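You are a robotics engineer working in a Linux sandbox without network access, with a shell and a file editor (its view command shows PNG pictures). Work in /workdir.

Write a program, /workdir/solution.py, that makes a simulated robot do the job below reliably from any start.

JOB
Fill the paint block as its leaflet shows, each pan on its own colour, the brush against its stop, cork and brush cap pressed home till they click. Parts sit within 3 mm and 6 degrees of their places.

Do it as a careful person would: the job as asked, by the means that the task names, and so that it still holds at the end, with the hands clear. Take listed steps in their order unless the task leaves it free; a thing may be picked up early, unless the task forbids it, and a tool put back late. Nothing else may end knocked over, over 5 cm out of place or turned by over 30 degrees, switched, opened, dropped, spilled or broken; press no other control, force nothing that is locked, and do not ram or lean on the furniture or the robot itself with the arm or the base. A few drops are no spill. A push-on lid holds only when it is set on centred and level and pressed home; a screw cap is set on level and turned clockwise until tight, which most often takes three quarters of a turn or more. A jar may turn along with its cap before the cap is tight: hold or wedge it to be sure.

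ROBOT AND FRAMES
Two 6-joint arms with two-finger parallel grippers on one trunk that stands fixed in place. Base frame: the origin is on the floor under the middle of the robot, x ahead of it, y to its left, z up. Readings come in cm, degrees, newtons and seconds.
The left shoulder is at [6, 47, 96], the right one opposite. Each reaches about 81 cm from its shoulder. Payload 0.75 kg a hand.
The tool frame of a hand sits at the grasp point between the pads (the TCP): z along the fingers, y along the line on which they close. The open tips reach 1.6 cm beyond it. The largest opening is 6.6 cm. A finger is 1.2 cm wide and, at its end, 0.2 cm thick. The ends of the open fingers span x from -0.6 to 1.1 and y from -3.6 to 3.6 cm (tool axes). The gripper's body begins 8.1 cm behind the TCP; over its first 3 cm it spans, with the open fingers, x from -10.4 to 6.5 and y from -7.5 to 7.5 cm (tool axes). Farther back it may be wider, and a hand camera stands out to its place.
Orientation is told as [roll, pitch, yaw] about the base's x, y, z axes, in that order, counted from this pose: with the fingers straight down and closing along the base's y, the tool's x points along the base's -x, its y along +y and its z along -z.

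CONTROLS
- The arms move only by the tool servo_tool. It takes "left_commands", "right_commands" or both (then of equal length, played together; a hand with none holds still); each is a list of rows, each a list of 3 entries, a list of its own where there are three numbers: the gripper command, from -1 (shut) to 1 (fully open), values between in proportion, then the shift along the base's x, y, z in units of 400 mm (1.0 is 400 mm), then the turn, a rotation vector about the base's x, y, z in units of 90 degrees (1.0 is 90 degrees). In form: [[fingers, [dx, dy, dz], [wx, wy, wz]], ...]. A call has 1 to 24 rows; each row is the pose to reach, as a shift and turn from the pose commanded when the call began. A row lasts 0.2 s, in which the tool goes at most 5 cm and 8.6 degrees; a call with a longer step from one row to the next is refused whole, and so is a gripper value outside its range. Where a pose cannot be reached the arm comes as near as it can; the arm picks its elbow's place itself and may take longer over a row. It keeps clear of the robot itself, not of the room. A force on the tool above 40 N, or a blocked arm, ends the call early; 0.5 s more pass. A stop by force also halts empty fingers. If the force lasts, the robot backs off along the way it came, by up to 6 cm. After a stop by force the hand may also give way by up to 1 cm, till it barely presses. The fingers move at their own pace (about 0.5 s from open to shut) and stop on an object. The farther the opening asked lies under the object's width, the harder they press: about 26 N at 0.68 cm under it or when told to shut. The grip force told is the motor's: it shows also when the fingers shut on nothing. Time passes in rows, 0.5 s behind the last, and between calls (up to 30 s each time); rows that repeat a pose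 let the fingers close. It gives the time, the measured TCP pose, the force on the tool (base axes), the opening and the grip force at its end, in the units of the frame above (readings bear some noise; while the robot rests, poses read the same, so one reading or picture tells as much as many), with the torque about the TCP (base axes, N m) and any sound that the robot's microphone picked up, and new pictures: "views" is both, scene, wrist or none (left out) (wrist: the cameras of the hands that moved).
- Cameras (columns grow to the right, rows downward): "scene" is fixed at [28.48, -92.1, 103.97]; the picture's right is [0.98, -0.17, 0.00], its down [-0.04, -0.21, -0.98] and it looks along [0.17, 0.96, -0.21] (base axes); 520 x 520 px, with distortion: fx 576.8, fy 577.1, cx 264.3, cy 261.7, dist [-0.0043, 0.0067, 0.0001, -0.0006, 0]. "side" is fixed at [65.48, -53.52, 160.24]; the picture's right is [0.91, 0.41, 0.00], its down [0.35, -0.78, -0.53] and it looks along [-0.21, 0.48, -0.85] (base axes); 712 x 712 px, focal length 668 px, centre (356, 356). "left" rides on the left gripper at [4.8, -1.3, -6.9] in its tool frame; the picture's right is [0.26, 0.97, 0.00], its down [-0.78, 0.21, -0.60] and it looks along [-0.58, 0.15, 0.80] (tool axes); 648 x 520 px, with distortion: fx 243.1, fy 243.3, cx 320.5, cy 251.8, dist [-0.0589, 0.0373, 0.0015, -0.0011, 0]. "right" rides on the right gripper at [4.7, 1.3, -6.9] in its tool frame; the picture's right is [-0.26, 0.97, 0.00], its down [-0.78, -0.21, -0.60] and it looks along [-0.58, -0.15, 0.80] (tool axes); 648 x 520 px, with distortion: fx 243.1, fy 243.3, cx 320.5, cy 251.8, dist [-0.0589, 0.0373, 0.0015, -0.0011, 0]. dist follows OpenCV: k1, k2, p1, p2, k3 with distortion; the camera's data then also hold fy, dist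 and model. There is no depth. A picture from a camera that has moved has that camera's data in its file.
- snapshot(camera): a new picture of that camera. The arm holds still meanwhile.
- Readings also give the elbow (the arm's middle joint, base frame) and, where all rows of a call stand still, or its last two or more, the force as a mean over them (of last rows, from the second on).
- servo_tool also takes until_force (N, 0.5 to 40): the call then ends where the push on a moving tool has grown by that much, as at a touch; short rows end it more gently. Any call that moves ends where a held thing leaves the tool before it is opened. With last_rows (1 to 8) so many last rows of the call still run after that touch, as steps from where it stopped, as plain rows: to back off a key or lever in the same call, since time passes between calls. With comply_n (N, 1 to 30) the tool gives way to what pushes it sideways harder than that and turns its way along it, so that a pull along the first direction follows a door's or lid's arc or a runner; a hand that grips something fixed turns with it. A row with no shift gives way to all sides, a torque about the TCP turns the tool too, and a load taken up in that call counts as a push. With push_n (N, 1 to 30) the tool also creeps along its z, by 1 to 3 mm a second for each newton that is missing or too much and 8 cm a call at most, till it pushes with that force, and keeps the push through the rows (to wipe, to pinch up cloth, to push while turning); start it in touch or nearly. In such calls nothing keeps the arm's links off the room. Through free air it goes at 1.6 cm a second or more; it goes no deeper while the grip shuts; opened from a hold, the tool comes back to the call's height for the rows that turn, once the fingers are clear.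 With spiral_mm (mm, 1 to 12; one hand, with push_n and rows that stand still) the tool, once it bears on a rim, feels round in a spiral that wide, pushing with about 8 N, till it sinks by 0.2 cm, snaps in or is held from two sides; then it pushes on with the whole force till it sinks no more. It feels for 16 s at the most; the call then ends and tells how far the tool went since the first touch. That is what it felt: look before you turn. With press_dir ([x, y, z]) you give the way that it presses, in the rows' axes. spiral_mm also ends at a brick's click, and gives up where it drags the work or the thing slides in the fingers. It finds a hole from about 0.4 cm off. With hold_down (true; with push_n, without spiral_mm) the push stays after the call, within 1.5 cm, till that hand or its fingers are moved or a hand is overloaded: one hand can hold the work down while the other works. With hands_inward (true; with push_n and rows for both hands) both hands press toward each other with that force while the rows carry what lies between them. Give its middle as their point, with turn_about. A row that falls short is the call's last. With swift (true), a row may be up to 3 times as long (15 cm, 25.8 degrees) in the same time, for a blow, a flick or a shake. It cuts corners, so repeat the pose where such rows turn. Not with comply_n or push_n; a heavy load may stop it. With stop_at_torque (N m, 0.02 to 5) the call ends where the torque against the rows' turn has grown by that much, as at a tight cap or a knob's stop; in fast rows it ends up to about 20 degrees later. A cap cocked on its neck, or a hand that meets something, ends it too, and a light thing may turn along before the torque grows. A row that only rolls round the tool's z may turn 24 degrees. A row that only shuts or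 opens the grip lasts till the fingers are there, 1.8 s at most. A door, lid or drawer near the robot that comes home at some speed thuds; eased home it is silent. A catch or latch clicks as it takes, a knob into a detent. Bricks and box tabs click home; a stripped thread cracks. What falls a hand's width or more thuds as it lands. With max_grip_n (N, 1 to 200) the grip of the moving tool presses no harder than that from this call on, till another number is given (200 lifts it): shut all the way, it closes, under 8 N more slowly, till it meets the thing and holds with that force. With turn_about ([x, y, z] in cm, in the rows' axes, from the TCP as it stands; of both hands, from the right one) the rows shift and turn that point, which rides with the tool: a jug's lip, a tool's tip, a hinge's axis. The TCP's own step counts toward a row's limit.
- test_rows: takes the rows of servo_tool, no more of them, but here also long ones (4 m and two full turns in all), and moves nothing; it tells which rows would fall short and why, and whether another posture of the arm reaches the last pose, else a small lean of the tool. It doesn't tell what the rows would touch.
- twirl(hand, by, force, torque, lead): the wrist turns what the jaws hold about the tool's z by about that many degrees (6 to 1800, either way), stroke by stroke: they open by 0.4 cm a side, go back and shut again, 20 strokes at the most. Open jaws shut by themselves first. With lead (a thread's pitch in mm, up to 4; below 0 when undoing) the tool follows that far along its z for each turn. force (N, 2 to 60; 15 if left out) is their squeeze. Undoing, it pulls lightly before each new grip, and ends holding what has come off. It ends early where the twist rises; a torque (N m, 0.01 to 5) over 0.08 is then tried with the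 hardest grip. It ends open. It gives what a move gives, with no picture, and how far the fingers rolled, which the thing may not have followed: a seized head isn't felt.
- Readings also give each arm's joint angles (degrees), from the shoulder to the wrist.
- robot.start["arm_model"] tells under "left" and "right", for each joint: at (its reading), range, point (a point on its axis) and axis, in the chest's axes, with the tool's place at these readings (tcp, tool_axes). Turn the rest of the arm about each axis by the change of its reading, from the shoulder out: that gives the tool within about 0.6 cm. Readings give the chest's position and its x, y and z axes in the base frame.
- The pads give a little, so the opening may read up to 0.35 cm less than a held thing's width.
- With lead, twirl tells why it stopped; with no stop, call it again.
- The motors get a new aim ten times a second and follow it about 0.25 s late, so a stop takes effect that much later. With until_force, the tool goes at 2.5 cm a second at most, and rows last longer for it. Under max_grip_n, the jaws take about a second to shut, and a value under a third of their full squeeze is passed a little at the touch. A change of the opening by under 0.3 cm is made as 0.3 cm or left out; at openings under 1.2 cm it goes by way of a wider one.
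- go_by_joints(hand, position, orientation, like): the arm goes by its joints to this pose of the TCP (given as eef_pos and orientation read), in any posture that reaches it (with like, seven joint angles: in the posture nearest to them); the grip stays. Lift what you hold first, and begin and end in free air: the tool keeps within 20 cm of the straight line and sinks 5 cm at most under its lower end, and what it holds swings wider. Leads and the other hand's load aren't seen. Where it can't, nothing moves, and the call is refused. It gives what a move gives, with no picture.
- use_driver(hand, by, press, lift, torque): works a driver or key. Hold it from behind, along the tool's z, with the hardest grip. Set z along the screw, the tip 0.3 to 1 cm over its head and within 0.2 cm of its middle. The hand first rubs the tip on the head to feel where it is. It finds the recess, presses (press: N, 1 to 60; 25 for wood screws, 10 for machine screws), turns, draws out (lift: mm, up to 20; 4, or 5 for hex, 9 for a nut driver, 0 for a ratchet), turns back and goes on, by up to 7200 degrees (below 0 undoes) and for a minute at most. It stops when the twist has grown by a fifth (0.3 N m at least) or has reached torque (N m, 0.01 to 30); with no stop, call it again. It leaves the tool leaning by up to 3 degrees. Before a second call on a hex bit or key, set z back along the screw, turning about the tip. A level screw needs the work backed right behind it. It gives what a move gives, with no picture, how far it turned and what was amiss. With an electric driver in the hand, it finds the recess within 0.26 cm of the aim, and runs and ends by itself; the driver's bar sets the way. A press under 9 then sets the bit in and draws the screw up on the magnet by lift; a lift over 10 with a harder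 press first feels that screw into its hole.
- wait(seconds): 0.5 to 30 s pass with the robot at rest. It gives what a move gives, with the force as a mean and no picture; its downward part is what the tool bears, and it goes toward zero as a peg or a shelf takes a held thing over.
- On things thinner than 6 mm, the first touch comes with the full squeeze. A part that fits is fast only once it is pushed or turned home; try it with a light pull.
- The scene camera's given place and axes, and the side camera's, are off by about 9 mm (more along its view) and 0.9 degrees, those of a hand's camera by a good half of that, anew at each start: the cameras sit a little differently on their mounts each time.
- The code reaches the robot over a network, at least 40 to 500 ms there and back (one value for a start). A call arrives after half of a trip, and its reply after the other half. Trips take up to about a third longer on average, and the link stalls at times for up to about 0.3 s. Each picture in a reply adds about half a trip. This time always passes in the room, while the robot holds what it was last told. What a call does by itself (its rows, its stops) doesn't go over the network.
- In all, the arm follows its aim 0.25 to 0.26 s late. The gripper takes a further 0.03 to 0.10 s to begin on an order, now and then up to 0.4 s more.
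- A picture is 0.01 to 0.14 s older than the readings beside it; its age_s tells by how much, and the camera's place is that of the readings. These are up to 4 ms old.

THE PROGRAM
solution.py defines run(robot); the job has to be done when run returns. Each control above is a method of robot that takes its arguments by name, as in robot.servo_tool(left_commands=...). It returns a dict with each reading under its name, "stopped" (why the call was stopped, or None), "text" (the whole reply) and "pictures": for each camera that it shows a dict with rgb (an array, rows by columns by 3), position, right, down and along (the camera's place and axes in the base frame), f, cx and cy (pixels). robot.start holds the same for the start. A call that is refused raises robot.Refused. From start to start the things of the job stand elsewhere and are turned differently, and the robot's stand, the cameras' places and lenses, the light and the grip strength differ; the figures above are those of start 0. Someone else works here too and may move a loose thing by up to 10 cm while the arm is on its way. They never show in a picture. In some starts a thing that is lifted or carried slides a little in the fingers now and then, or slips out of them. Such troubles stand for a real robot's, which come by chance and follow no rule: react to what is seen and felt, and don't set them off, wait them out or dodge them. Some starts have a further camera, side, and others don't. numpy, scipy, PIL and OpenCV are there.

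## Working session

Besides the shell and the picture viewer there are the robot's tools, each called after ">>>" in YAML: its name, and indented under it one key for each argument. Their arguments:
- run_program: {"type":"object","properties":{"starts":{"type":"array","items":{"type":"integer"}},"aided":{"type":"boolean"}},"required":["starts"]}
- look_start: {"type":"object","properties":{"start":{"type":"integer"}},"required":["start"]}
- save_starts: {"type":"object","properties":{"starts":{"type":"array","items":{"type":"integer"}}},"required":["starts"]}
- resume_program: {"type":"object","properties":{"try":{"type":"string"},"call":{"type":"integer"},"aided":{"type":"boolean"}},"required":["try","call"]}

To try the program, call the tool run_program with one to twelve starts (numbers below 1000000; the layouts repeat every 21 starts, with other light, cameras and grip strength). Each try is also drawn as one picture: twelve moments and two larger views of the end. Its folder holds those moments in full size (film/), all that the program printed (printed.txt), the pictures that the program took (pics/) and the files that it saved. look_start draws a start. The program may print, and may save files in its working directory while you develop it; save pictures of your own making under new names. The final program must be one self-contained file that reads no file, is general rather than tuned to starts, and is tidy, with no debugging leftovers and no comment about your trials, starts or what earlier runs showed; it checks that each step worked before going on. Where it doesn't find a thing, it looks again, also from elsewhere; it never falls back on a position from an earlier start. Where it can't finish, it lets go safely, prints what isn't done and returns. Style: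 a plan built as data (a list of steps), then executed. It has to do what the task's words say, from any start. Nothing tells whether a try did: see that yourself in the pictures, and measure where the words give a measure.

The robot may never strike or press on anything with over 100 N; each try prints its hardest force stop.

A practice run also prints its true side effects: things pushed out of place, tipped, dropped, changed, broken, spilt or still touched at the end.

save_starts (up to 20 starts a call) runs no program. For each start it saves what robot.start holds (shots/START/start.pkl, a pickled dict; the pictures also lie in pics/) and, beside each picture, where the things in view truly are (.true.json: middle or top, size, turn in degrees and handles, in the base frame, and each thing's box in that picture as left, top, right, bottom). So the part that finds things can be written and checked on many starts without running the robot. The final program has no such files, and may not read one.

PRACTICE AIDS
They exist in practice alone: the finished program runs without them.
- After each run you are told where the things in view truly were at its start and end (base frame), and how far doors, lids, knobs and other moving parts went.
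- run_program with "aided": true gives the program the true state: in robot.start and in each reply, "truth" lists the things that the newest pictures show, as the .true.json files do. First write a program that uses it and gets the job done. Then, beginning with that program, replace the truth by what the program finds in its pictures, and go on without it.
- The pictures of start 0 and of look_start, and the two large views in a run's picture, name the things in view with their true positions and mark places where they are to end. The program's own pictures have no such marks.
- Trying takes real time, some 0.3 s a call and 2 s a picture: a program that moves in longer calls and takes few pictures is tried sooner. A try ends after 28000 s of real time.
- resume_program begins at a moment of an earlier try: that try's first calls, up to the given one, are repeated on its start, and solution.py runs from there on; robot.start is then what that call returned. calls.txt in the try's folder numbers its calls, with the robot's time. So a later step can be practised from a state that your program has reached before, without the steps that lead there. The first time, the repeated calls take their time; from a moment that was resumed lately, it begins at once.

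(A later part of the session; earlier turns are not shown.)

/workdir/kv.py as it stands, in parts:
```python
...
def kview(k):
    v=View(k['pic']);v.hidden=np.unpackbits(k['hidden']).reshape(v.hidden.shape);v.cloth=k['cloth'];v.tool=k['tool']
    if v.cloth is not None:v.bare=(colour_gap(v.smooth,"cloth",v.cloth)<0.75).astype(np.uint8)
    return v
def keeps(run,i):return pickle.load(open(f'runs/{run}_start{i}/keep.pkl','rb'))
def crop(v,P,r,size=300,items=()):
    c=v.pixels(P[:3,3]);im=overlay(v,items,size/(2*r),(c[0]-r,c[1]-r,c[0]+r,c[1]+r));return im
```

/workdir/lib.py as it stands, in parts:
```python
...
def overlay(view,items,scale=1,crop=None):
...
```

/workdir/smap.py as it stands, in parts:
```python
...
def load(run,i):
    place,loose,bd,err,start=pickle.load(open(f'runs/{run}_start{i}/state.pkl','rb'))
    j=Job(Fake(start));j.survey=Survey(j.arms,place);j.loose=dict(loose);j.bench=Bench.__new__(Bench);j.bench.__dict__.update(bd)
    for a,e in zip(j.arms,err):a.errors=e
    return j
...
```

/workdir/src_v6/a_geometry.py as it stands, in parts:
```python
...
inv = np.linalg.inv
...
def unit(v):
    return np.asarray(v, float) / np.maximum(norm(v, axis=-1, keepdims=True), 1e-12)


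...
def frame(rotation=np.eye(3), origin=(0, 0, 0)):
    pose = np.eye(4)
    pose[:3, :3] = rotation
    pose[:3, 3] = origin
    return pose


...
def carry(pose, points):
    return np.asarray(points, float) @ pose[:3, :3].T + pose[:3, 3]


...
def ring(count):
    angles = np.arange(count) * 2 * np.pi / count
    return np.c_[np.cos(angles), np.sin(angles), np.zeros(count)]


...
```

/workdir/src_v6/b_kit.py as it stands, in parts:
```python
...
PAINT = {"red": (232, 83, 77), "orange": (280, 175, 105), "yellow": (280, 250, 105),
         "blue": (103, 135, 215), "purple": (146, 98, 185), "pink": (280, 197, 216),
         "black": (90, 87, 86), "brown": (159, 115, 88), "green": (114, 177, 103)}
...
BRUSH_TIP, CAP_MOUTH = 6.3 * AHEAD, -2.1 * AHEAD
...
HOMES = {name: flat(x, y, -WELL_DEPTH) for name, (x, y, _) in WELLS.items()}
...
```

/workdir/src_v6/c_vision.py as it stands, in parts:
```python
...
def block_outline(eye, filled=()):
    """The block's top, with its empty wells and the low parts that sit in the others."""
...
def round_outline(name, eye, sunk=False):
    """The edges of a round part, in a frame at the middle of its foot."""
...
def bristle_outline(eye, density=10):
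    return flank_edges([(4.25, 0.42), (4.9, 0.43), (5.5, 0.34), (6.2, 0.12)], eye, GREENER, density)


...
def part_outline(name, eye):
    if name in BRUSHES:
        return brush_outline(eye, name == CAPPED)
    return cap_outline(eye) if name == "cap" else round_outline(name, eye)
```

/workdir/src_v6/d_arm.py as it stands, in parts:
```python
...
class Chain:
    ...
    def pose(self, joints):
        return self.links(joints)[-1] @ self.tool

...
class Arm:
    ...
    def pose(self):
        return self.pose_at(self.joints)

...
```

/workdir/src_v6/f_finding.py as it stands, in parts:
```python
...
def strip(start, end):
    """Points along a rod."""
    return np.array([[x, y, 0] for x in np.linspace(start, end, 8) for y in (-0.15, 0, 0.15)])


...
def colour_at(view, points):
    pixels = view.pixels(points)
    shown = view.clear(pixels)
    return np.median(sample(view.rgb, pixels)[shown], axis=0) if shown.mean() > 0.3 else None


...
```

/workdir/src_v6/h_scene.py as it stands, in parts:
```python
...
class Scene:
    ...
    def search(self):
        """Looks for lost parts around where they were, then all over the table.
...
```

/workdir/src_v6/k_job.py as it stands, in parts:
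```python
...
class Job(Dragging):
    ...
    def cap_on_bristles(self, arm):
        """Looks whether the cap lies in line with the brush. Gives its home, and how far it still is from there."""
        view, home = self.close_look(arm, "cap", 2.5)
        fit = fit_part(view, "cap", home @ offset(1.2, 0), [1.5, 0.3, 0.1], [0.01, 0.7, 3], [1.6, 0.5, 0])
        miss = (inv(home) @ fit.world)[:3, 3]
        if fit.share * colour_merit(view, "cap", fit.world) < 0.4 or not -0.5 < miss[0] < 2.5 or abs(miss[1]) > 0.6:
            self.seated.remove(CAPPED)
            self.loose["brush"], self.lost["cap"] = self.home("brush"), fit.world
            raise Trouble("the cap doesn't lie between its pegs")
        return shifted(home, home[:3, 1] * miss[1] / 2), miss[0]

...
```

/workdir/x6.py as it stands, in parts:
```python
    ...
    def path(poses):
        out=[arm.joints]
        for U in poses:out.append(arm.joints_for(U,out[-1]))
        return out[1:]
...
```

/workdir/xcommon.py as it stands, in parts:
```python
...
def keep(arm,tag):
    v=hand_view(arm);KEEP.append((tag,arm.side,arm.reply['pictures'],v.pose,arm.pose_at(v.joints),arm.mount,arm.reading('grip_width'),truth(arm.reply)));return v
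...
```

```bash
cd /workdir && cat src/e_sight.py; cat kv.py; cat lib.py
```

```text
# ---------------------------------------------------------------- seeing with the hands' cameras

# How far an arm's errors usually go; the waist makes up for part of the forearm's roll.
ERROR_SPREAD = np.diag(np.r_[np.radians([0.45, 0.4, 0.4, 3.5, 1.6, 1.8]), [0.12] * 3, np.radians([0.3, 0.3, 0.5]),
                             [0.4, 0.4, 0.2], np.radians([0.4, 0.4, 0.1])])
ERROR_SPREAD[0, 3] = -0.3 * ERROR_SPREAD[3, 3]
UNLIKELY = 150                                          # a squared miss, in usual amounts


def find_mount(arm, view):
    """Fits the place of the hand's camera to the fingers' outline."""
    expected, table = inv(arm.drawn_mount), finger_outline(arm.reading("grip_width"))
    start = best_of(view, swept(expected, np.eye(3), [1.5, 1.5, 2.2], [0.12, 0.12, 0.25]), table)
    fit = Fit(view, lambda eye: table, expected, spread_of(np.eye(3), [0.5, 0.5, 0.7], [0.3] * 3),
              [5, 3, 2, 2], start)
    return inv(fit.pose), fit.share


def settle(view):
    """Sets a hand's picture at its true pose, as far as that is known by now."""
    view.tool = view.arm.pose_at(view.joints)
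    view.pose = view.tool @ view.arm.mount


def hand_view(arm):
    """The picture that came with the arm's last reply, set at its true pose, with the fingers masked."""
    view = View(arm.reply["pictures"][arm.side])
    joints = arm.chain.solve(view.pose @ inv(arm.drawn_mount), arm.joints)
    view.arm, view.joints = arm, arm.joints if joints is None else joints
    settle(view)
    for corners in finger_corners(arm.reading("grip_width")):
        back, near, far, edge = view.project(carry(inv(arm.mount), corners))
        polygon = np.array([near + unit(back - near) * 900, near, far, far + unit(edge - far) * 900])
        cv2.fillPoly(view.hidden, [np.rint(polygon).astype(np.int32)], 1)
    view.hidden = cv2.dilate(view.hidden, np.ones((7, 7), np.uint8))
    return view


class Survey:
    """A Kalman filter over both arms' errors and the block's place (x, y, yaw)."""

    def __init__(self, arms, place):
        self.arms, self.place = arms, np.array(place, float)
        self.covariance = block_diag(*[ERROR_SPREAD @ ERROR_SPREAD.T] * len(arms), np.diag([3, 3, 0.2]) ** 2)

    @property
    def block(self):
        return block_at(self.place)

    def loosen(self, cm):
        """The block may have been shifted by about this much."""
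        self.covariance[-3:, -3:] += np.diag([cm, cm, cm / 8]) ** 2

    def update(self, view, fit, shift=0.0):
        """Takes in a fit of the block, unless it is too far from what was expected; tells which."""
        self.loosen(shift)
        arm = view.arm
        first = 18 * self.arms.index(arm)
        used = np.r_[first:first + 18, -3:0]
        prior = np.concatenate([a.errors for a in self.arms] + [self.place])
        noise = fit.covariance + np.diag([0.01] * 3 + [0.001] * 3) ** 2

        def miss(state):
            camera = arm.pose_at(view.joints, state[first:first + 18]) @ arm.mount
            return gap(fit.pose, inv(camera) @ block_at(state[-3:]))

        state = prior
        for _ in range(3):
            now, slopes = miss(state), np.zeros((6, len(state)))
            slopes[:, used] = np.array([(miss(state + 1e-4 * e) - now) / 1e-4 for e in np.eye(len(state))[used]]).T
            surprise = -now - slopes @ (prior - state)
            weight = inv(slopes @ self.covariance @ slopes.T + noise)
            gain = self.covariance @ slopes.T @ weight
            state = prior + gain @ surprise
        if surprise @ weight @ surprise > UNLIKELY:
            return False
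        self.covariance = self.covariance - gain @ slopes @ self.covariance
        for each, errors in zip(self.arms, state[:-3].reshape(-1, 18)):
            each.errors = errors
        self.place = state[-3:]
        settle(view)
        return True


def block_at(place):
    return flat(place[0], place[1], TABLE + BLOCK_HEIGHT, place[2])
from lib import *
def kview(k):
    v=View(k['pic']);v.hidden=np.unpackbits(k['hidden']).reshape(v.hidden.shape);v.cloth=k['cloth'];v.tool=k['tool']
    if v.cloth is not None:v.bare=(colour_gap(v.smooth,"cloth",v.cloth)<0.75).astype(np.uint8)
    return v
def keeps(run,i):return pickle.load(open(f'runs/{run}_start{i}/keep.pkl','rb'))
def crop(v,P,r,size=300,items=()):
    c=v.pixels(P[:3,3]);im=overlay(v,items,size/(2*r),(c[0]-r,c[1]-r,c[0]+r,c[1]+r));return im
import glob,pickle,json,time,sys
for _f in sorted(glob.glob('/workdir/src/*.py')):
    exec(compile(open(_f).read(),_f,'exec'))
from mont import mont
np.set_printoptions(precision=2,suppress=True,linewidth=200)
def dg(x): return np.r_[x[:3],np.degrees(x[3:])]
def truth_of(i): return {t['name']:t for f in glob.glob(f'/workdir/shots/{i}/pics/*.true.json') for t in json.load(open(f))['things']}
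def overlay(view,items,scale=1,crop=None):
    im=np.clip(view.rgb,0,255).astype(np.uint8)[:,:,::-1]
    x0,y0,x1,y1=crop or (0,0,im.shape[1],im.shape[0])
    x0=max(0,int(x0));y0=max(0,int(y0))
    im=cv2.resize(im[y0:int(y1),x0:int(x1)],None,fx=scale,fy=scale,interpolation=cv2.INTER_CUBIC)
    for pose,table,col in items:
        px=view.project(carry(pose,table[:,:3]))
        for u in px[view.clear(px)]: cv2.circle(im,tuple(np.round((u-[x0,y0]+.5)*scale-.5).astype(int)),1,col,-1)
    return im
```

```bash
cd /workdir && cat > t50.py <<'E'
from kv import *
K=[k for k in keeps('037',136) if k['tag']=='seated' and k['name']=='yellow']
print([k['n'] for k in K])
ims=[]
for n in (309,312,326,338):
    k=[k for k in K if k['n']==n][0];v=kview(k)
    P=inv(v.pose)@k['fit'];H=inv(v.pose)@k['pose'];B=H@inv(HOMES['yellow'])
    seated=set(PAINT)|{'dish','pot','cork'}
    im=overlay(v,[(P,round_outline('yellow',inv(P)[:3,3],sunk=True),(0,0,255)),(B,block_outline(inv(B)[:3,3],seated),(255,0,0))],1.25)
    ims.append(im)
cv2.imwrite('a.png',np.vstack([np.hstack(ims[:2]),np.hstack(ims[2:])]))
E
python t50.py
```

```text
[114, 311, 312, 315, 326, 329, 338, 342, 343, 346, 356, 360, 361]Traceback (most recent call last):
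  File "/workdir/t50.py", line 6, in <module>
    k=[k for k in K if k['n']==n][0];v=kview(k)
      ~~~~~~~~~~~~~~~~~~~~~~~~~~~^^^
IndexError: list index out of range
```

View /workdir/a.png

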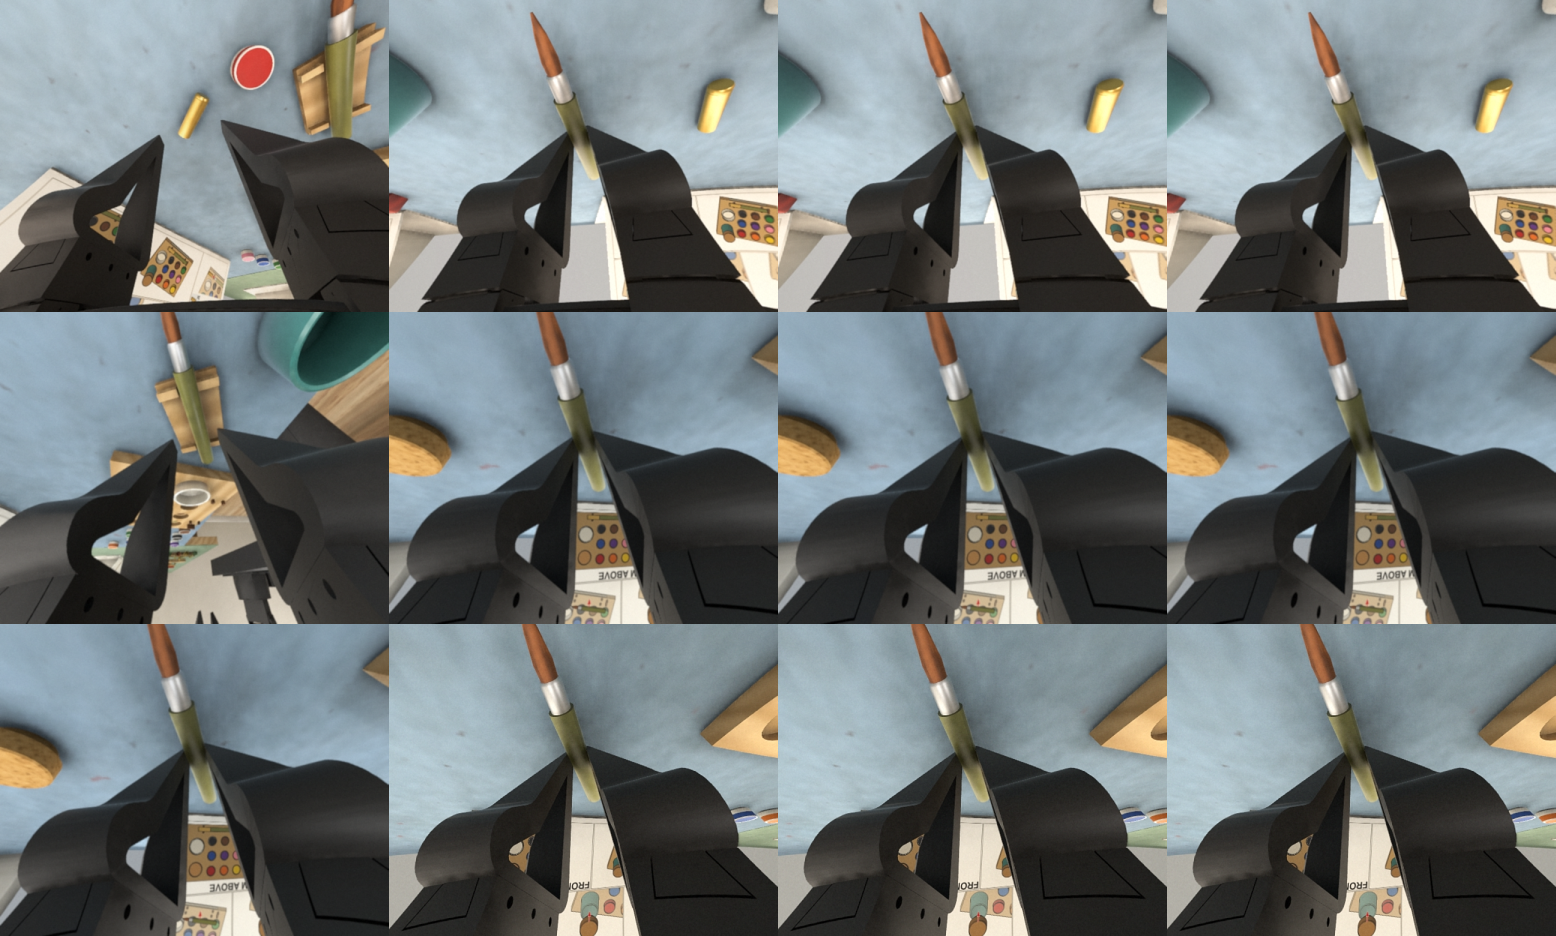

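```bash
cd /workdir && sed -i 's/for n in (309,312,326,338)/for n in (114,311,312,326)/' t50.py && python t50.py
```

```text
[114, 311, 312, 315, 326, 329, 338, 342, 343, 346, 356, 360, 361]
```

View /workdir/a.png

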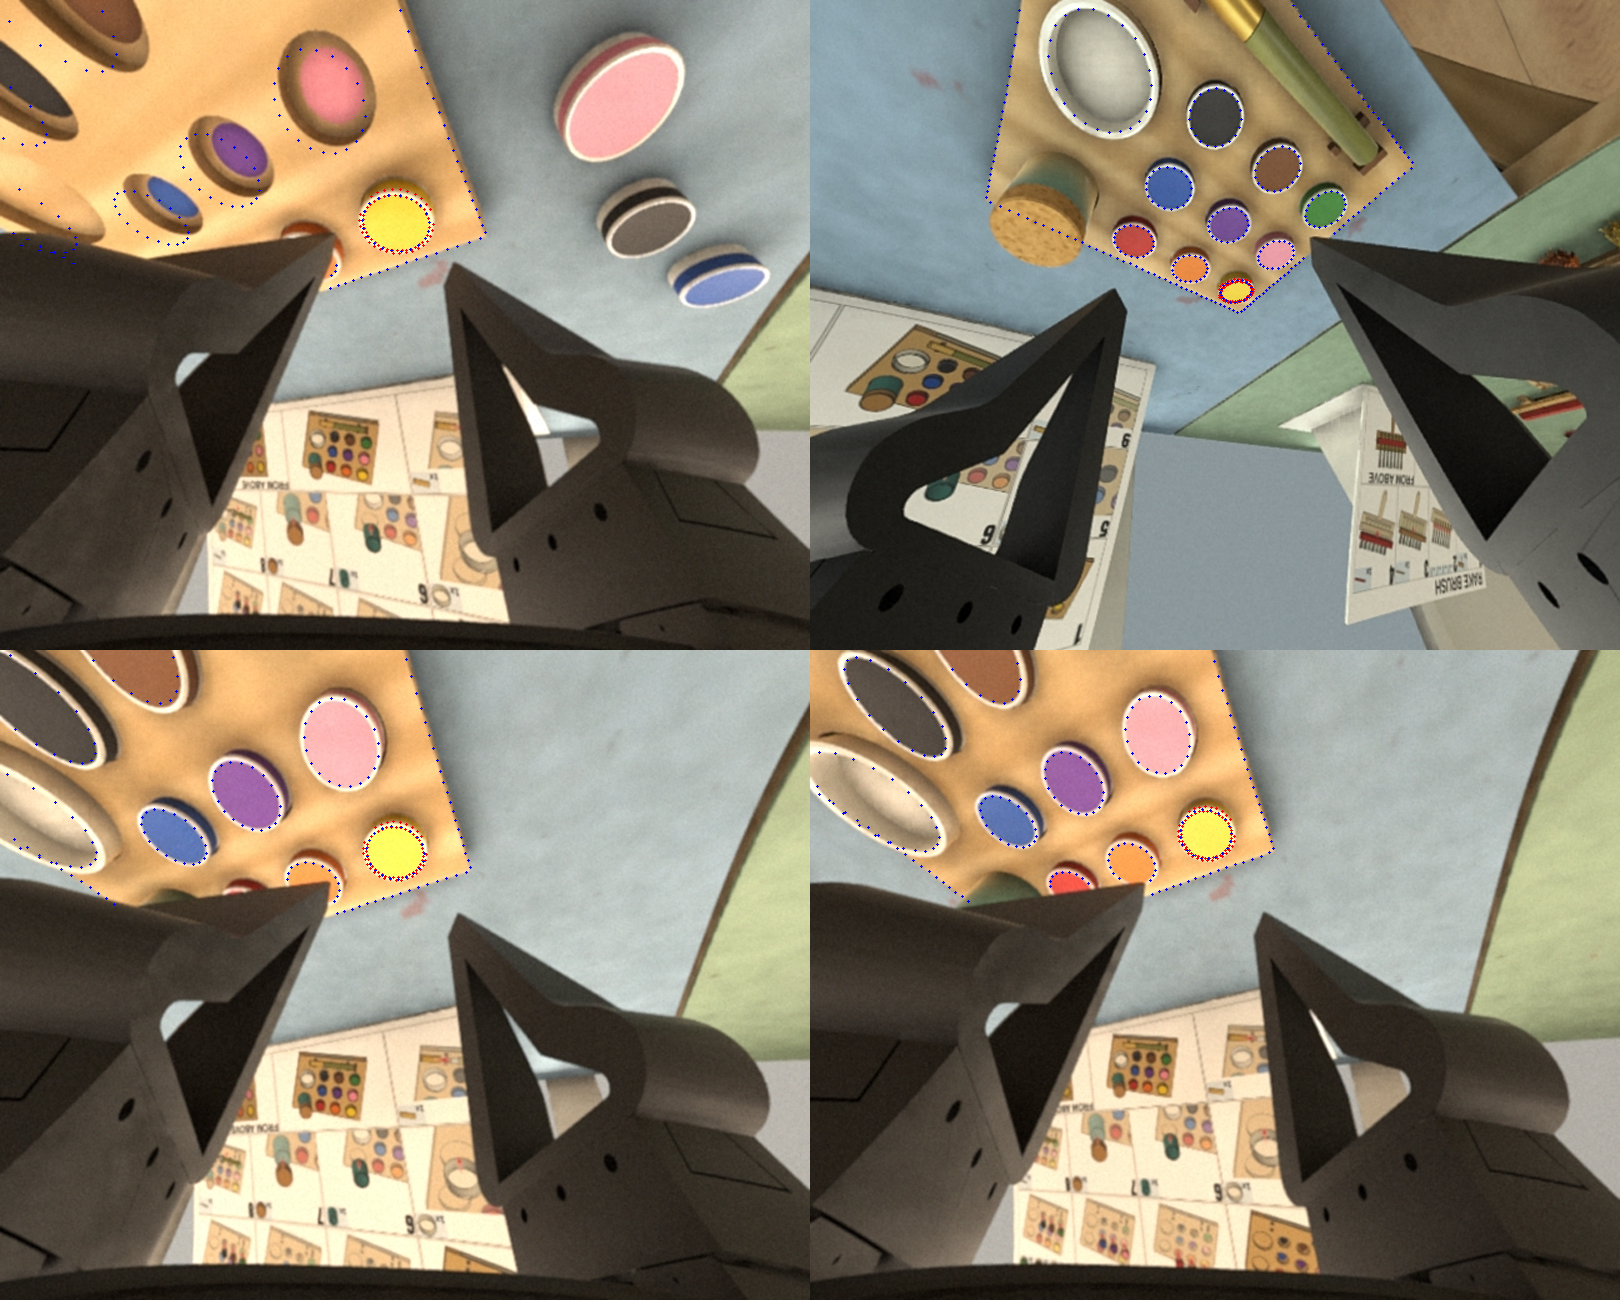

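```bash
cd /workdir && cat src/d_arm.py; cat > t51.py <<'E'
from kv import *
K=keeps('037',136)
ims=[]
for k in K:
    if (k['n'],k['tag']) in ((248,'face_bristles'),(249,'face_bristles'),(257,'cap_on_bristles'),(261,'seated')):
        v=kview(k);P=inv(v.pose)@k['fit']
        tb=bristle_outline(inv(P)[:3,3]) if k['tag']=='face_bristles' else part_outline(k['name'],inv(P)[:3,3])
        ims.append(overlay(v,[(P,tb,(0,0,255))],1.25))
ims=ims[:4]
cv2.imwrite('a.png',np.vstack([np.hstack(ims[:2]),np.hstack(ims[2:])]))
E
python t51.py
```

```text
# ---------------------------------------------------------------- the arms

JOINTS = [0, 1, 3, 4, 5, 6]
FINGERS_DOWN = np.diag([-1.0, 1.0, -1.0])

# How far each joint sags for each cm that the upper arm, the forearm and the hand stand out.
SAG = np.radians([[0, 0, 0], [0.88, 0.63, 0.16], [0, 0.43, 0.22], [0, 0, 0], [0, 0, 0.27], [0, 0, 0]]) / 30
PLAY = np.radians([0.1, 0.17, 0.35, 0.14, 0.17, 0.14])  # half of each joint's friction band, with no load
PLAY_PER_SAG = np.array([0, 0.54, 0, 0, 0, 0])
STIFFNESS = 100 * np.array([43, 265, 227, 10.4, 37.1, 10.4])    # of each joint, N cm per radian
SPAN = 60.6                                             # from the shoulder to the wrist, stretched out
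WRIST, TIP = np.array([0.0, 0.0, -20.0]), np.array([0.25, 0.0, 1.6])    # in the tool's frame
OPEN = 6.6


class Trouble(Exception):
    """A step did not come out as meant."""


def tool_at(tip, bearing, pitch):
    """The tool with its fingertips at a point, leaning by `pitch` so that they point along `bearing`."""
    rotation = turn(UP * bearing) @ turn(-LEFT * pitch) @ FINGERS_DOWN
    return frame(rotation, tip - rotation @ TIP)


class Chain:
    """An arm's kinematics as its motors read them."""

    def __init__(self, start, side):
        model = start["arm_model"][side]
        chest = frame(np.array(start["chest axes"]).T, start["chest position"])
        self.home = np.radians(model["at"])[JOINTS]
        self.range = np.radians(model["range"])[JOINTS]
        self.points = carry(chest, model["point"])[JOINTS]
        self.axes = unit(np.array(model["axis"])[JOINTS] @ chest[:3, :3].T)
        self.tool = chest @ frame(upright(np.array(model["tool_axes"]).T), model["tcp"])
        self.shoulder = self.points[1]

    def links(self, joints):
        links = [np.eye(4)]
        for axis, point, angle in zip(self.axes, self.points, joints - self.home):
            rotation = turn(axis * angle)
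            links.append(links[-1] @ frame(rotation, point - rotation @ point))
        return np.array(links)

    def pose(self, joints):
        return self.links(joints)[-1] @ self.tool

    def motion(self, joints):
        """The tool's pose, and the step that it makes for each joint's turn."""
        links = self.links(joints)
        tool = links[-1] @ self.tool
        axes = np.einsum("nij,nj->ni", links[:-1, :3, :3], self.axes)
        points = np.einsum("nij,nj->ni", links[:-1, :3, :3], self.points) + links[:-1, :3, 3]
        return tool, np.hstack([np.cross(axes, tool[:3, 3] - points), axes]).T

    def lead(self, joints, ways=0):
        """How far the aim lies from the joints when they have come to rest from turning these ways (1, -1 or 0)."""
        links = self.links(joints)
        bends = [carry(links[k], self.points[k]) for k in (1, 2, 4)] + [carry(links[-1], self.tool[:3, 3])]
        sag = SAG @ np.diff(bends, axis=0) @ np.cross(links[1][:3, :3] @ self.axes[1], UP)
        return ways * (PLAY + PLAY_PER_SAG * abs(sag)) - sag

    def solve(self, pose, joints):
        """The joint angles near `joints` that give this pose, or None."""
        for _ in range(40):
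            tool, jacobian = self.motion(joints)
            step = np.linalg.lstsq(jacobian, gap(tool, pose), rcond=None)[0]
            joints = joints + step * min(1.0, 0.3 / max(abs(step).max(), 1e-9))
            if abs(step).max() < 1e-4:
                return joints
        return None

    def posture(self, pose):
        """The elbow-up joint angles for a pose, or None."""
        bearing = heading(carry(pose, WRIST) - self.shoulder)
        roll = wrap(bearing + np.pi / 2 - heading(pose[:3, 1]))
        mirror = np.sign(self.axes[0, 2])
        joints = self.solve(pose, np.array([mirror * bearing, 0.8, 1.0, 0.0, 1.1, mirror * roll]))
        return None if joints is None else wrap(joints)

    def allows(self, joints, with_room):
        """Whether the joints are within their ranges and the wrist is bent, with room to move on if asked for."""
        margin = np.radians([5, 0.5, 5, 8, 5, 8] if with_room else [2, 0.5, 2, 2, 2, 2])
        return (joints is not None and joints[4] > (0.25 if with_room else 0.12)
                and ((self.range[:, 0] + margin < joints) & (joints < self.range[:, 1] - margin)).all())


class Arm:
    """One arm. Its poses are true ones: readings corrected by what its camera has shown."""

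    def __init__(self, robot, side):
        self.robot, self.side = robot, side
        self.chain = Chain(robot.start, side)
        self.errors = np.zeros(18)                      # of the joints, at the tool, at the shoulder
        self.joints = self.chain.home
        self.aim = self.joints + 0.75 * self.chain.lead(self.joints)
        self.drift = np.zeros(6)                        # of the aim, beyond what weight and friction explain
        self.width = OPEN
        self.reply = robot.start
        self.mount = self.drawn_mount = inv(self.chain.tool) @ View(robot.start["pictures"][side]).pose
        self.cloth = CLOTH                              # as its camera last showed it
        self.part, self.held = None, None               # what it holds, and that part's pose in the tool's frame
        self.hold = None                                # the tool's pose in that part's frame when it was taken
        self.parked = self.clicked = False

    def reading(self, name):
        return self.reply[f"{self.side}_{name}"]

    def footing(self, errors):
        shoulder = frame(origin=self.chain.shoulder)
        return nudged(shoulder, errors[12:]) @ inv(shoulder)

    def pose_at(self, joints, errors=None):
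        errors = self.errors if errors is None else errors
        return self.footing(errors) @ self.chain.pose(joints + errors[:6]) @ nudged(np.eye(4), errors[6:12])

    @property
    def pose(self):
        return self.pose_at(self.joints)

    def bearing(self, point):
        return heading(point - self.chain.shoulder)

    def spare(self, poses):
        """How much farther the wrist could go with ease; under the shoulder's height, its joint ends sooner."""
        wrist = inv(nudged(np.eye(4), self.errors[6:12])) @ np.r_[WRIST, 1]
        line = (poses @ wrist)[..., :3] - self.chain.shoulder - self.errors[12:15]
        return SPAN * np.cos(np.maximum(0.23, 0.2 - np.arcsin(unit(line)[..., 2]))) - norm(line, axis=-1)

    def lean_for(self, points):
        """About how many degrees the tool has to lean outward to reach the table at these points."""
        leans, shoulder = np.arange(0, 61, 5), self.chain.shoulder
        tools = np.array([tool_at((shoulder[0] + 66, shoulder[1], TABLE + 1.5), 0, lean) for lean in np.radians(leans)])
        return np.interp(norm(points[..., :2] - shoulder[:2], axis=-1), 66 + self.spare(tools), leans, right=90)

    def within_reach(self, pose):
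        """The pose, drawn toward the shoulder as far as need be."""
        return shifted(pose, along(self.bearing(carry(pose, WRIST))) * min(0.0, self.spare(pose) + 0.5))

    def joints_for(self, pose, near=None):
        """Readings at which the tool truly has this pose, or None."""
        if self.spare(pose) < -1.3:
            return None
        bare = inv(self.footing(self.errors)) @ pose @ inv(nudged(np.eye(4), self.errors[6:12]))
        joints = self.chain.posture(bare) if near is None else self.chain.solve(bare, near + self.errors[:6])
        return joints - self.errors[:6] if self.chain.allows(joints, near is None) else None

    def through(self, poses, joints=None):
        """Joint angles that lead through the poses, one after the other."""
        path = [self.joints if joints is None else joints]
        for pose in poses:
            path.append(self.joints_for(pose, path[-1]))
            if path[-1] is None:
                raise Trouble(f"the {self.side} arm can't reach there")
        return path[1:]

    def line(self, goal, step, joints=None):
        """Joint angles along a straight line to the goal."""
        start = self.pose if joints is None else self.pose_at(joints)
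        whole = gap(start, goal)
        count = int(np.ceil(max(norm(whole[:3]) / step, norm(whole[3:]) / (0.04 * step), 1)))
        return self.through([nudged(start, whole * k / count) for k in range(1, count + 1)], joints)

    def aims_for(self, path):
        """Aims that lead each joint by its friction, so that the arm itself keeps to the path."""
        aims, joints, lead = [self.aim], self.joints, self.aim - self.joints
        for goal in path:
            moves = abs(goal - joints) > np.radians(0.05)
            lead = np.where(moves, self.chain.lead(goal, np.sign(goal - joints)) + self.drift, lead)
            joints = np.where(moves, goal, joints)
            last, step = aims[-1], joints + lead - aims[-1]
            way = gap(self.chain.pose(last), self.chain.pose(last + step))
            count = int(np.ceil(max(norm(way[:3]) / 4.6, norm(way[3:]) / 0.135, 1e-3)))
            aims += [last + step * k / count for k in range(1, count + 1)]
        return aims[1:]

    def commands(self, aims):
        origin = self.chain.pose(self.aim)
        steps = [gap(origin, self.chain.pose(aim)) for aim in aims]
        return {f"{self.side}_commands": [[float(self.width / OPEN * 2 - 1), (step[:3] / 40).tolist(),
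                                           (step[3:] / (np.pi / 2)).tolist()] for step in steps]}

    def follow(self, path, rest=1, look=False, free=True):
        """Runs along joint angles, through `free` air or not, and takes a picture at the end if asked to."""
        before, aims = ([self.joints] + path)[max(len(path) - 3, 0)], self.aims_for(path)
        aims += aims[-1:] * rest
        self.parked = False
        while aims:
            batch, aims = aims[:24], aims[24:]
            reply = self.robot.servo_tool(**self.commands(batch), views="wrist" if look and not aims else "none")
            self.note(reply, batch[-1])
            if reply["stopped"]:
                raise Trouble(f"the {self.side} arm stopped: {reply['stopped']}")
        if free:
            meant = path[-1] - before
            surplus = self.aim - self.joints - self.chain.lead(self.joints, np.sign(meant))
            self.drift += np.clip(abs(meant) / np.radians(4), 0.0, 0.12) * (surplus - self.drift)

    def note(self, reply, aim):
        self.reply = reply
        self.clicked |= any(sound in reply["text"] for sound in ("snap", "click"))
        rotation = Rotation.from_euler("xyz", self.reading("orientation"), degrees=True).as_matrix()
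        rough = np.radians(self.reading("joint angles"))[JOINTS]
        fine = self.chain.solve(frame(rotation @ FINGERS_DOWN, self.reading("eef_pos")), rough)
        self.joints = rough if fine is None else fine
        if reply["stopped"] or "out of reach" in reply["text"]:
            force = np.array(self.reading("contact_force")) * (not reply["stopped"])
            aim = self.aim_to_press(-force, self.joints) - 0.25 * self.chain.lead(self.joints)
        self.aim = aim

    def move(self, goal, step, **options):
        self.follow(self.line(goal, step), **options)

    def reach(self, goal, step, tolerance, tries):
        """Moves to a pose, and tries again while the fingertips end too far off."""
        for _ in range(tries):
            self.move(goal, step)
            if norm(carry(self.pose, TIP) - carry(goal, TIP)) < tolerance:
                return

    def descend(self, goal, pause):
        """Comes down on a pose, with a pause at a height over it to set the aim right."""
        self.reach(shifted(goal, UP * pause), 0.6, 0.4, 2)
        self.reach(goal, 0.35, 0.35, 2)

    def lift(self, height, **options):
        pose = self.pose
        first = self.line(self.within_reach(shifted(pose, UP * min(height, 1.0))), 0.5)
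        self.follow(first + self.line(self.within_reach(shifted(pose, UP * height)), 1.5, first[-1]), **options)

    def grip(self, width, **options):
        """Sets the fingers and tells the opening that they come to."""
        self.width = min(width, OPEN)
        self.follow([self.joints], rest=3, free=False, **options)
        return self.reading("grip_width")

    def aim_to_press(self, force, joints):
        """The aim that lies past these joint angles by as much as a force at the fingertips bends the arm."""
        tool, jacobian = self.chain.motion(joints)
        bend = np.r_[force, np.cross(tool[:3, :3] @ TIP, force)] @ jacobian / STIFFNESS
        return joints + self.chain.lead(joints) + self.drift + bend


def press(forces, anchors=()):
    """Lets each arm press with about its force (N, base axes), from its anchor (joint angles) or from where it is."""
    goals = {arm: arm.aim_to_press(force, dict(anchors).get(arm, arm.joints)) for arm, force in forces.items()}
    commands = {}
    for arm, goal in goals.items():
        commands.update(arm.commands([arm.aim + (goal - arm.aim) * min(1, k / 6) for k in range(1, 9)]))
    reply = next(iter(forces)).robot.servo_tool(**commands, views="none")
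    for arm, goal in goals.items():
        arm.note(reply, goal)
```

View /workdir/a.png

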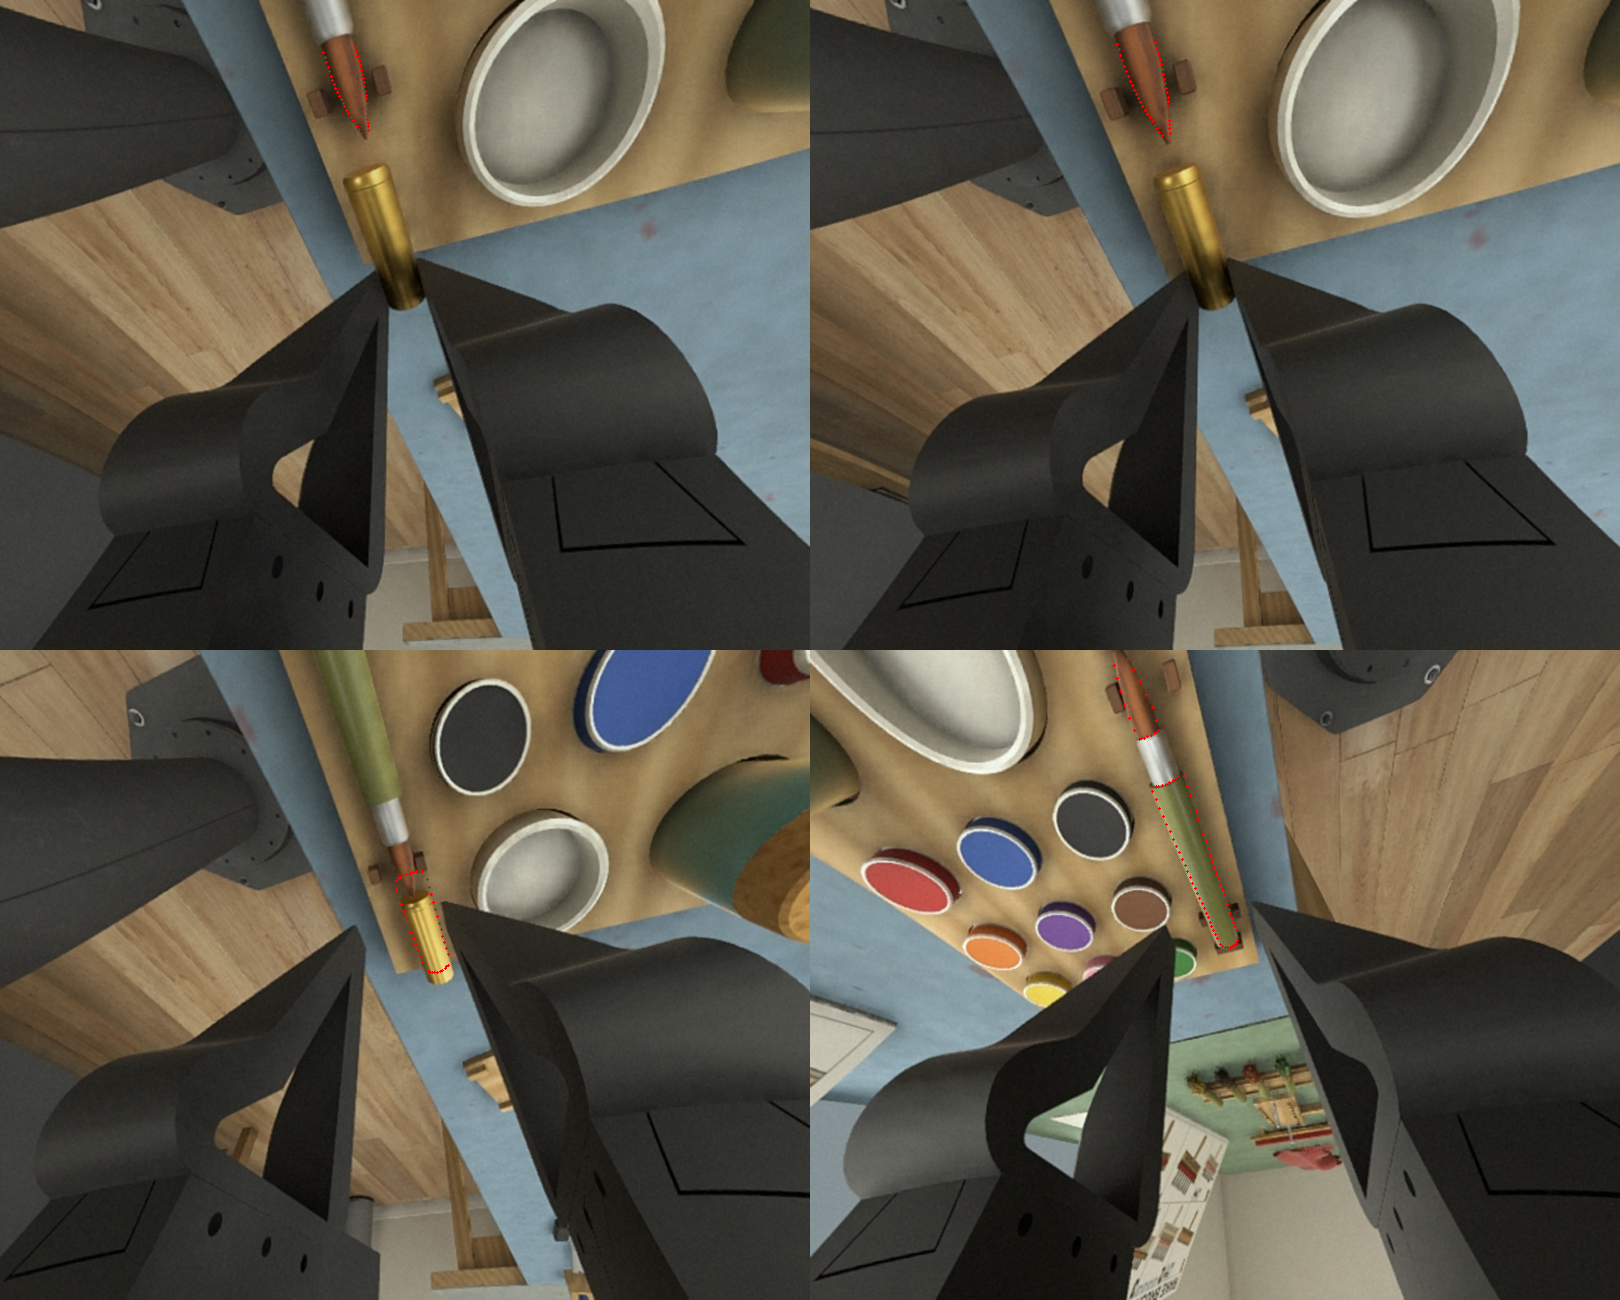

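```bash
cd /workdir && cat > t52.py <<'E'
from kv import *
import re,os
R=[]
for f in sorted(glob.glob('runs/0[1-3]*_start*/dev.txt')):
    L=open(f).read().split('\n')
    for i,l in enumerate(L):
        m=re.search(r'^\[(\d+)\]\s+mouth (True|False) \[([^\]]*)\] \[([^\]]*)\]',l)
        if m:
            a,b=[np.array(x.split(),float) for x in m.groups()[2:]]
            rest='\n'.join(L[i+1:]);nx=rest.find(' mouth True');ny=rest.find(' mouth False');e=min([x for x in(nx,ny) if x>=0]+[len(rest)])
            seg=rest[:e];ok='snap' in seg;bad="doesn't lie between" in seg
            R.append((a.sum()/b.sum(),f.split('/')[1],int(m.group(1)),a.sum(),b.sum(),ok,bad))
R.sort()
print(len(R))
print(np.histogram([r[0] for r in R],[0,.03,.06,.09,.12,.15,.17,.2,.25,.3,.35,.4,.5,.6,.8,1,5])[0])
for r in R:
    if .09<r[0]<.42 or r[6]:print('%.3f'%r[0],*r[1:3],round(r[3]),round(r[4]),r[5:])
pickle.dump(R,open('mouths.pkl','wb'))
E
python t52.py
```

```text
323
[60 52 13  8  3  1  0  1  0  5 48 83 33 14  1  1]
0.095 029_start109 180 32 335 (True, False)
0.099 032_start6 235 43 434 (False, False)
0.099 037_start130 189 36 367 (True, False)
0.104 020_start46 188 29 283 (True, False)
0.106 033_start6 245 42 394 (True, False)
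0.107 026_start94 232 53 494 (True, False)
0.113 019_start4 69 45 397 (True, False)
0.114 034_start5 129 42 372 (False, False)
0.125 034_start9 115 43 340 (False, False)
0.134 033_start4 103 46 344 (False, False)
0.136 018_start4 61 55 405 (False, False)
0.158 032_start4 100 61 387 (False, False)
0.222 037_start136 240 83 374 (False, True)
0.307 032_start2 194 209 681 (False, False)
0.326 037_start138 188 211 649 (True, False)
0.339 035_start2 104 221 652 (True, False)
0.345 031_start54 252 227 657 (False, False)
0.348 034_start2 124 188 539 (False, False)
0.350 034_start9 177 219 625 (False, False)
0.351 024_start75 189 168 478 (True, False)
0.352 029_start117 191 235 668 (True, False)
0.353 021_start12 69 238 673 (True, False)
0.357 031_start54 264 224 628 (True, False)
0.358 032_start5 110 201 561 (False, False)
0.363 036_start7 150 234 644 (True, False)
0.363 024_start73 242 220 607 (True, False)
0.363 022_start54 189 240 659 (True, False)
0.364 032_start2 92 220 603 (False, False)
0.365 032_start9 218 223 611 (True, False)
0.369 026_start96 190 223 604 (True, False)
0.369 032_start5 195 224 607 (False, False)
0.370 032_start9 180 229 618 (False, False)
0.372 032_start5 121 211 565 (False, False)
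0.373 032_start9 152 233 626 (False, False)
0.373 031_start57 312 228 611 (True, False)
0.374 035_start7 137 247 661 (True, False)
0.376 026_start98 202 234 624 (True, False)
0.377 033_start5 110 231 614 (False, False)
0.378 018_start2 65 200 531 (False, False)
0.379 033_start9 209 237 627 (False, False)
0.379 033_start3 277 204 537 (True, False)
0.383 033_start1 162 204 533 (False, False)
0.384 033_start9 174 239 623 (False, False)
0.385 025_start83 212 197 513 (True, False)
0.386 019_start2 70 236 611 (True, False)
0.387 037_start131 203 218 564 (True, False)
0.387 033_start1 124 223 577 (False, False)
0.388 033_start2 92 228 586 (False, False)
0.390 037_start132 198 213 546 (True, False)
0.390 017_start23 182 240 615 (True, False)
0.390 033_start9 186 235 602 (False, False)
0.391 031_start48 281 224 573 (True, False)
0.391 032_start3 123 223 570 (False, False)
0.393 033_start5 157 235 597 (False, False)
0.393 032_start7 227 233 593 (False, False)
0.393 033_start1 103 242 615 (False, False)
0.394 024_start77 201 220 558 (True, False)
0.394 034_start5 207 219 556 (True, False)
0.396 032_start5 242 207 524 (True, False)
0.396 017_start30 212 166 418 (False, False)
0.396 031_start48 256 238 600 (False, False)
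0.398 033_start1 242 219 551 (True, False)
0.398 021_start44 68 250 629 (True, False)
0.399 034_start4 151 246 618 (False, False)
0.400 036_start2 122 248 621 (True, False)
0.400 031_start48 268 239 599 (False, False)
0.400 020_start48 217 231 576 (True, False)
0.400 021_start5 86 202 506 (True, False)
0.401 033_start9 150 259 647 (False, False)
0.401 022_start57 225 241 601 (True, False)
0.401 017_start27 206 259 646 (True, False)
0.401 033_start4 177 253 631 (False, False)
0.402 032_start5 219 223 556 (False, False)
0.402 037_start141 224 249 619 (True, False)
0.402 023_start62 239 223 555 (False, False)
0.403 025_start86 203 207 514 (True, False)
0.404 033_start5 133 231 571 (False, False)
0.404 033_start4 381 245 606 (True, False)
0.405 032_start6 207 263 651 (False, False)
0.405 033_start6 134 269 663 (False, False)
0.406 021_start41 85 228 561 (True, False)
0.406 034_start4 175 251 618 (False, False)
0.408 021_start44 62 231 565 (False, False)
0.409 025_start90 198 215 525 (True, False)
0.409 029_start107 192 257 629 (True, False)
0.409 033_start4 203 246 602 (False, False)
0.410 024_start78 225 259 632 (True, False)
0.411 032_start6 111 268 651 (False, False)
0.413 023_start62 262 250 606 (False, False)
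0.413 020_start41 200 239 578 (True, False)
0.413 018_start26 81 270 653 (False, False)
0.413 033_start6 110 280 677 (False, False)
0.414 026_start104 216 277 669 (True, False)
0.414 020_start44 182 246 593 (True, False)
0.415 037_start140 203 264 635 (True, False)
0.416 032_start7 151 264 635 (False, False)
0.417 032_start6 181 280 671 (False, False)
0.418 033_start4 290 246 589 (False, False)
0.419 033_start8 186 230 549 (False, False)
0.419 032_start7 252 226 538 (True, False)
0.420 022_start56 203 213 508 (True, False)
```

```bash
cd /workdir && cat > t53.py <<'E'
from kv import *
import os
R=pickle.load(open('mouths.pkl','rb'));out=[];ims=[]
for run in sorted({r[1] for r in R}):
    f=f'runs/{run}/keep.pkl'
    if not os.path.exists(f):continue
    for k in pickle.load(open(f,'rb')):
        if k['tag']=='mouth' and k.get('cloth') is not None:
            v=kview(k);pose=k['pose']
            face=colour_at(v,carry(pose,0.25*ring(8)[:,[2,0,1]]+CAP_MOUTH));side=colour_at(v,carry(pose,strip(-1.5,1.5)))
            ray=unit(v.pose[:3,3]-carry(pose,CAP_MOUTH))
            out.append((face.sum()/side.sum(),face.sum()/v.cloth.sum(),np.degrees(np.arccos(-ray@pose[:3,0])),run,k['n'],crop(v,pose@frame(origin=CAP_MOUTH/2),50,200)))
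pickle.dump(out,open('mouths2.pkl','wb'))
a=np.array([o[:3] for o in out]);m=a[:,0]<.26
print(len(a),'mouth: by cloth',np.sort(a[m,1])[-8:],'closed',np.sort(a[~m,1])[:8])
out.sort(key=lambda o:o[1]);i=m.sum()
sel=out[i-12:i+12]
for o in sel:print(np.round(o[:3],2),o[3:5])
cv2.imwrite('a.png',np.vstack([np.hstack([cv2.resize(o[5],(200,200)) for o in sel[j:j+6]]) for j in range(0,24,6)]))
E
python t53.py
```

```text
323 mouth: by cloth [0.09 0.1  0.1  0.1  0.1  0.11 0.13 0.18] closed [0.38 0.39 0.41 0.41 0.42 0.43 0.43 0.43]
[ 0.1   0.08 39.31] ('037_start130', 189)
[ 0.07  0.08 48.91] ('018_start6', 181)
[ 0.06  0.08 50.32] ('018_start24', 125)
[ 0.11  0.08 42.43] ('034_start5', 129)
[ 0.11  0.09 34.33] ('019_start4', 69)
[ 0.08  0.1  48.72] ('033_start7', 213)
[ 0.12  0.1  36.88] ('034_start9', 115)
[ 0.11  0.1  48.15] ('026_start94', 232)
[ 0.13  0.1  34.55] ('033_start4', 103)
[ 0.14  0.11 35.  ] ('018_start4', 61)
[ 0.16  0.13 35.59] ('032_start4', 100)
[ 0.22  0.18 47.52] ('037_start136', 240)
[ 0.35  0.38 49.54] ('034_start2', 124)
[ 0.31  0.39 49.02] ('032_start2', 194)
[ 0.5   0.41 55.02] ('034_start8', 175)
[ 0.52  0.41 52.9 ] ('034_start8', 158)
[ 0.53  0.42 36.89] ('033_start3', 222)
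[ 0.36  0.43 37.92] ('032_start2', 92)
[ 0.34  0.43 39.9 ] ('035_start2', 104)
[ 0.4   0.43 37.93] ('025_start86', 203)
[ 0.33  0.43 51.1 ] ('037_start138', 188)
[ 0.38  0.44 38.89] ('018_start2', 65)
[ 0.35  0.44 49.88] ('031_start54', 252)
[ 0.51  0.44 37.92] ('033_start8', 204)
```

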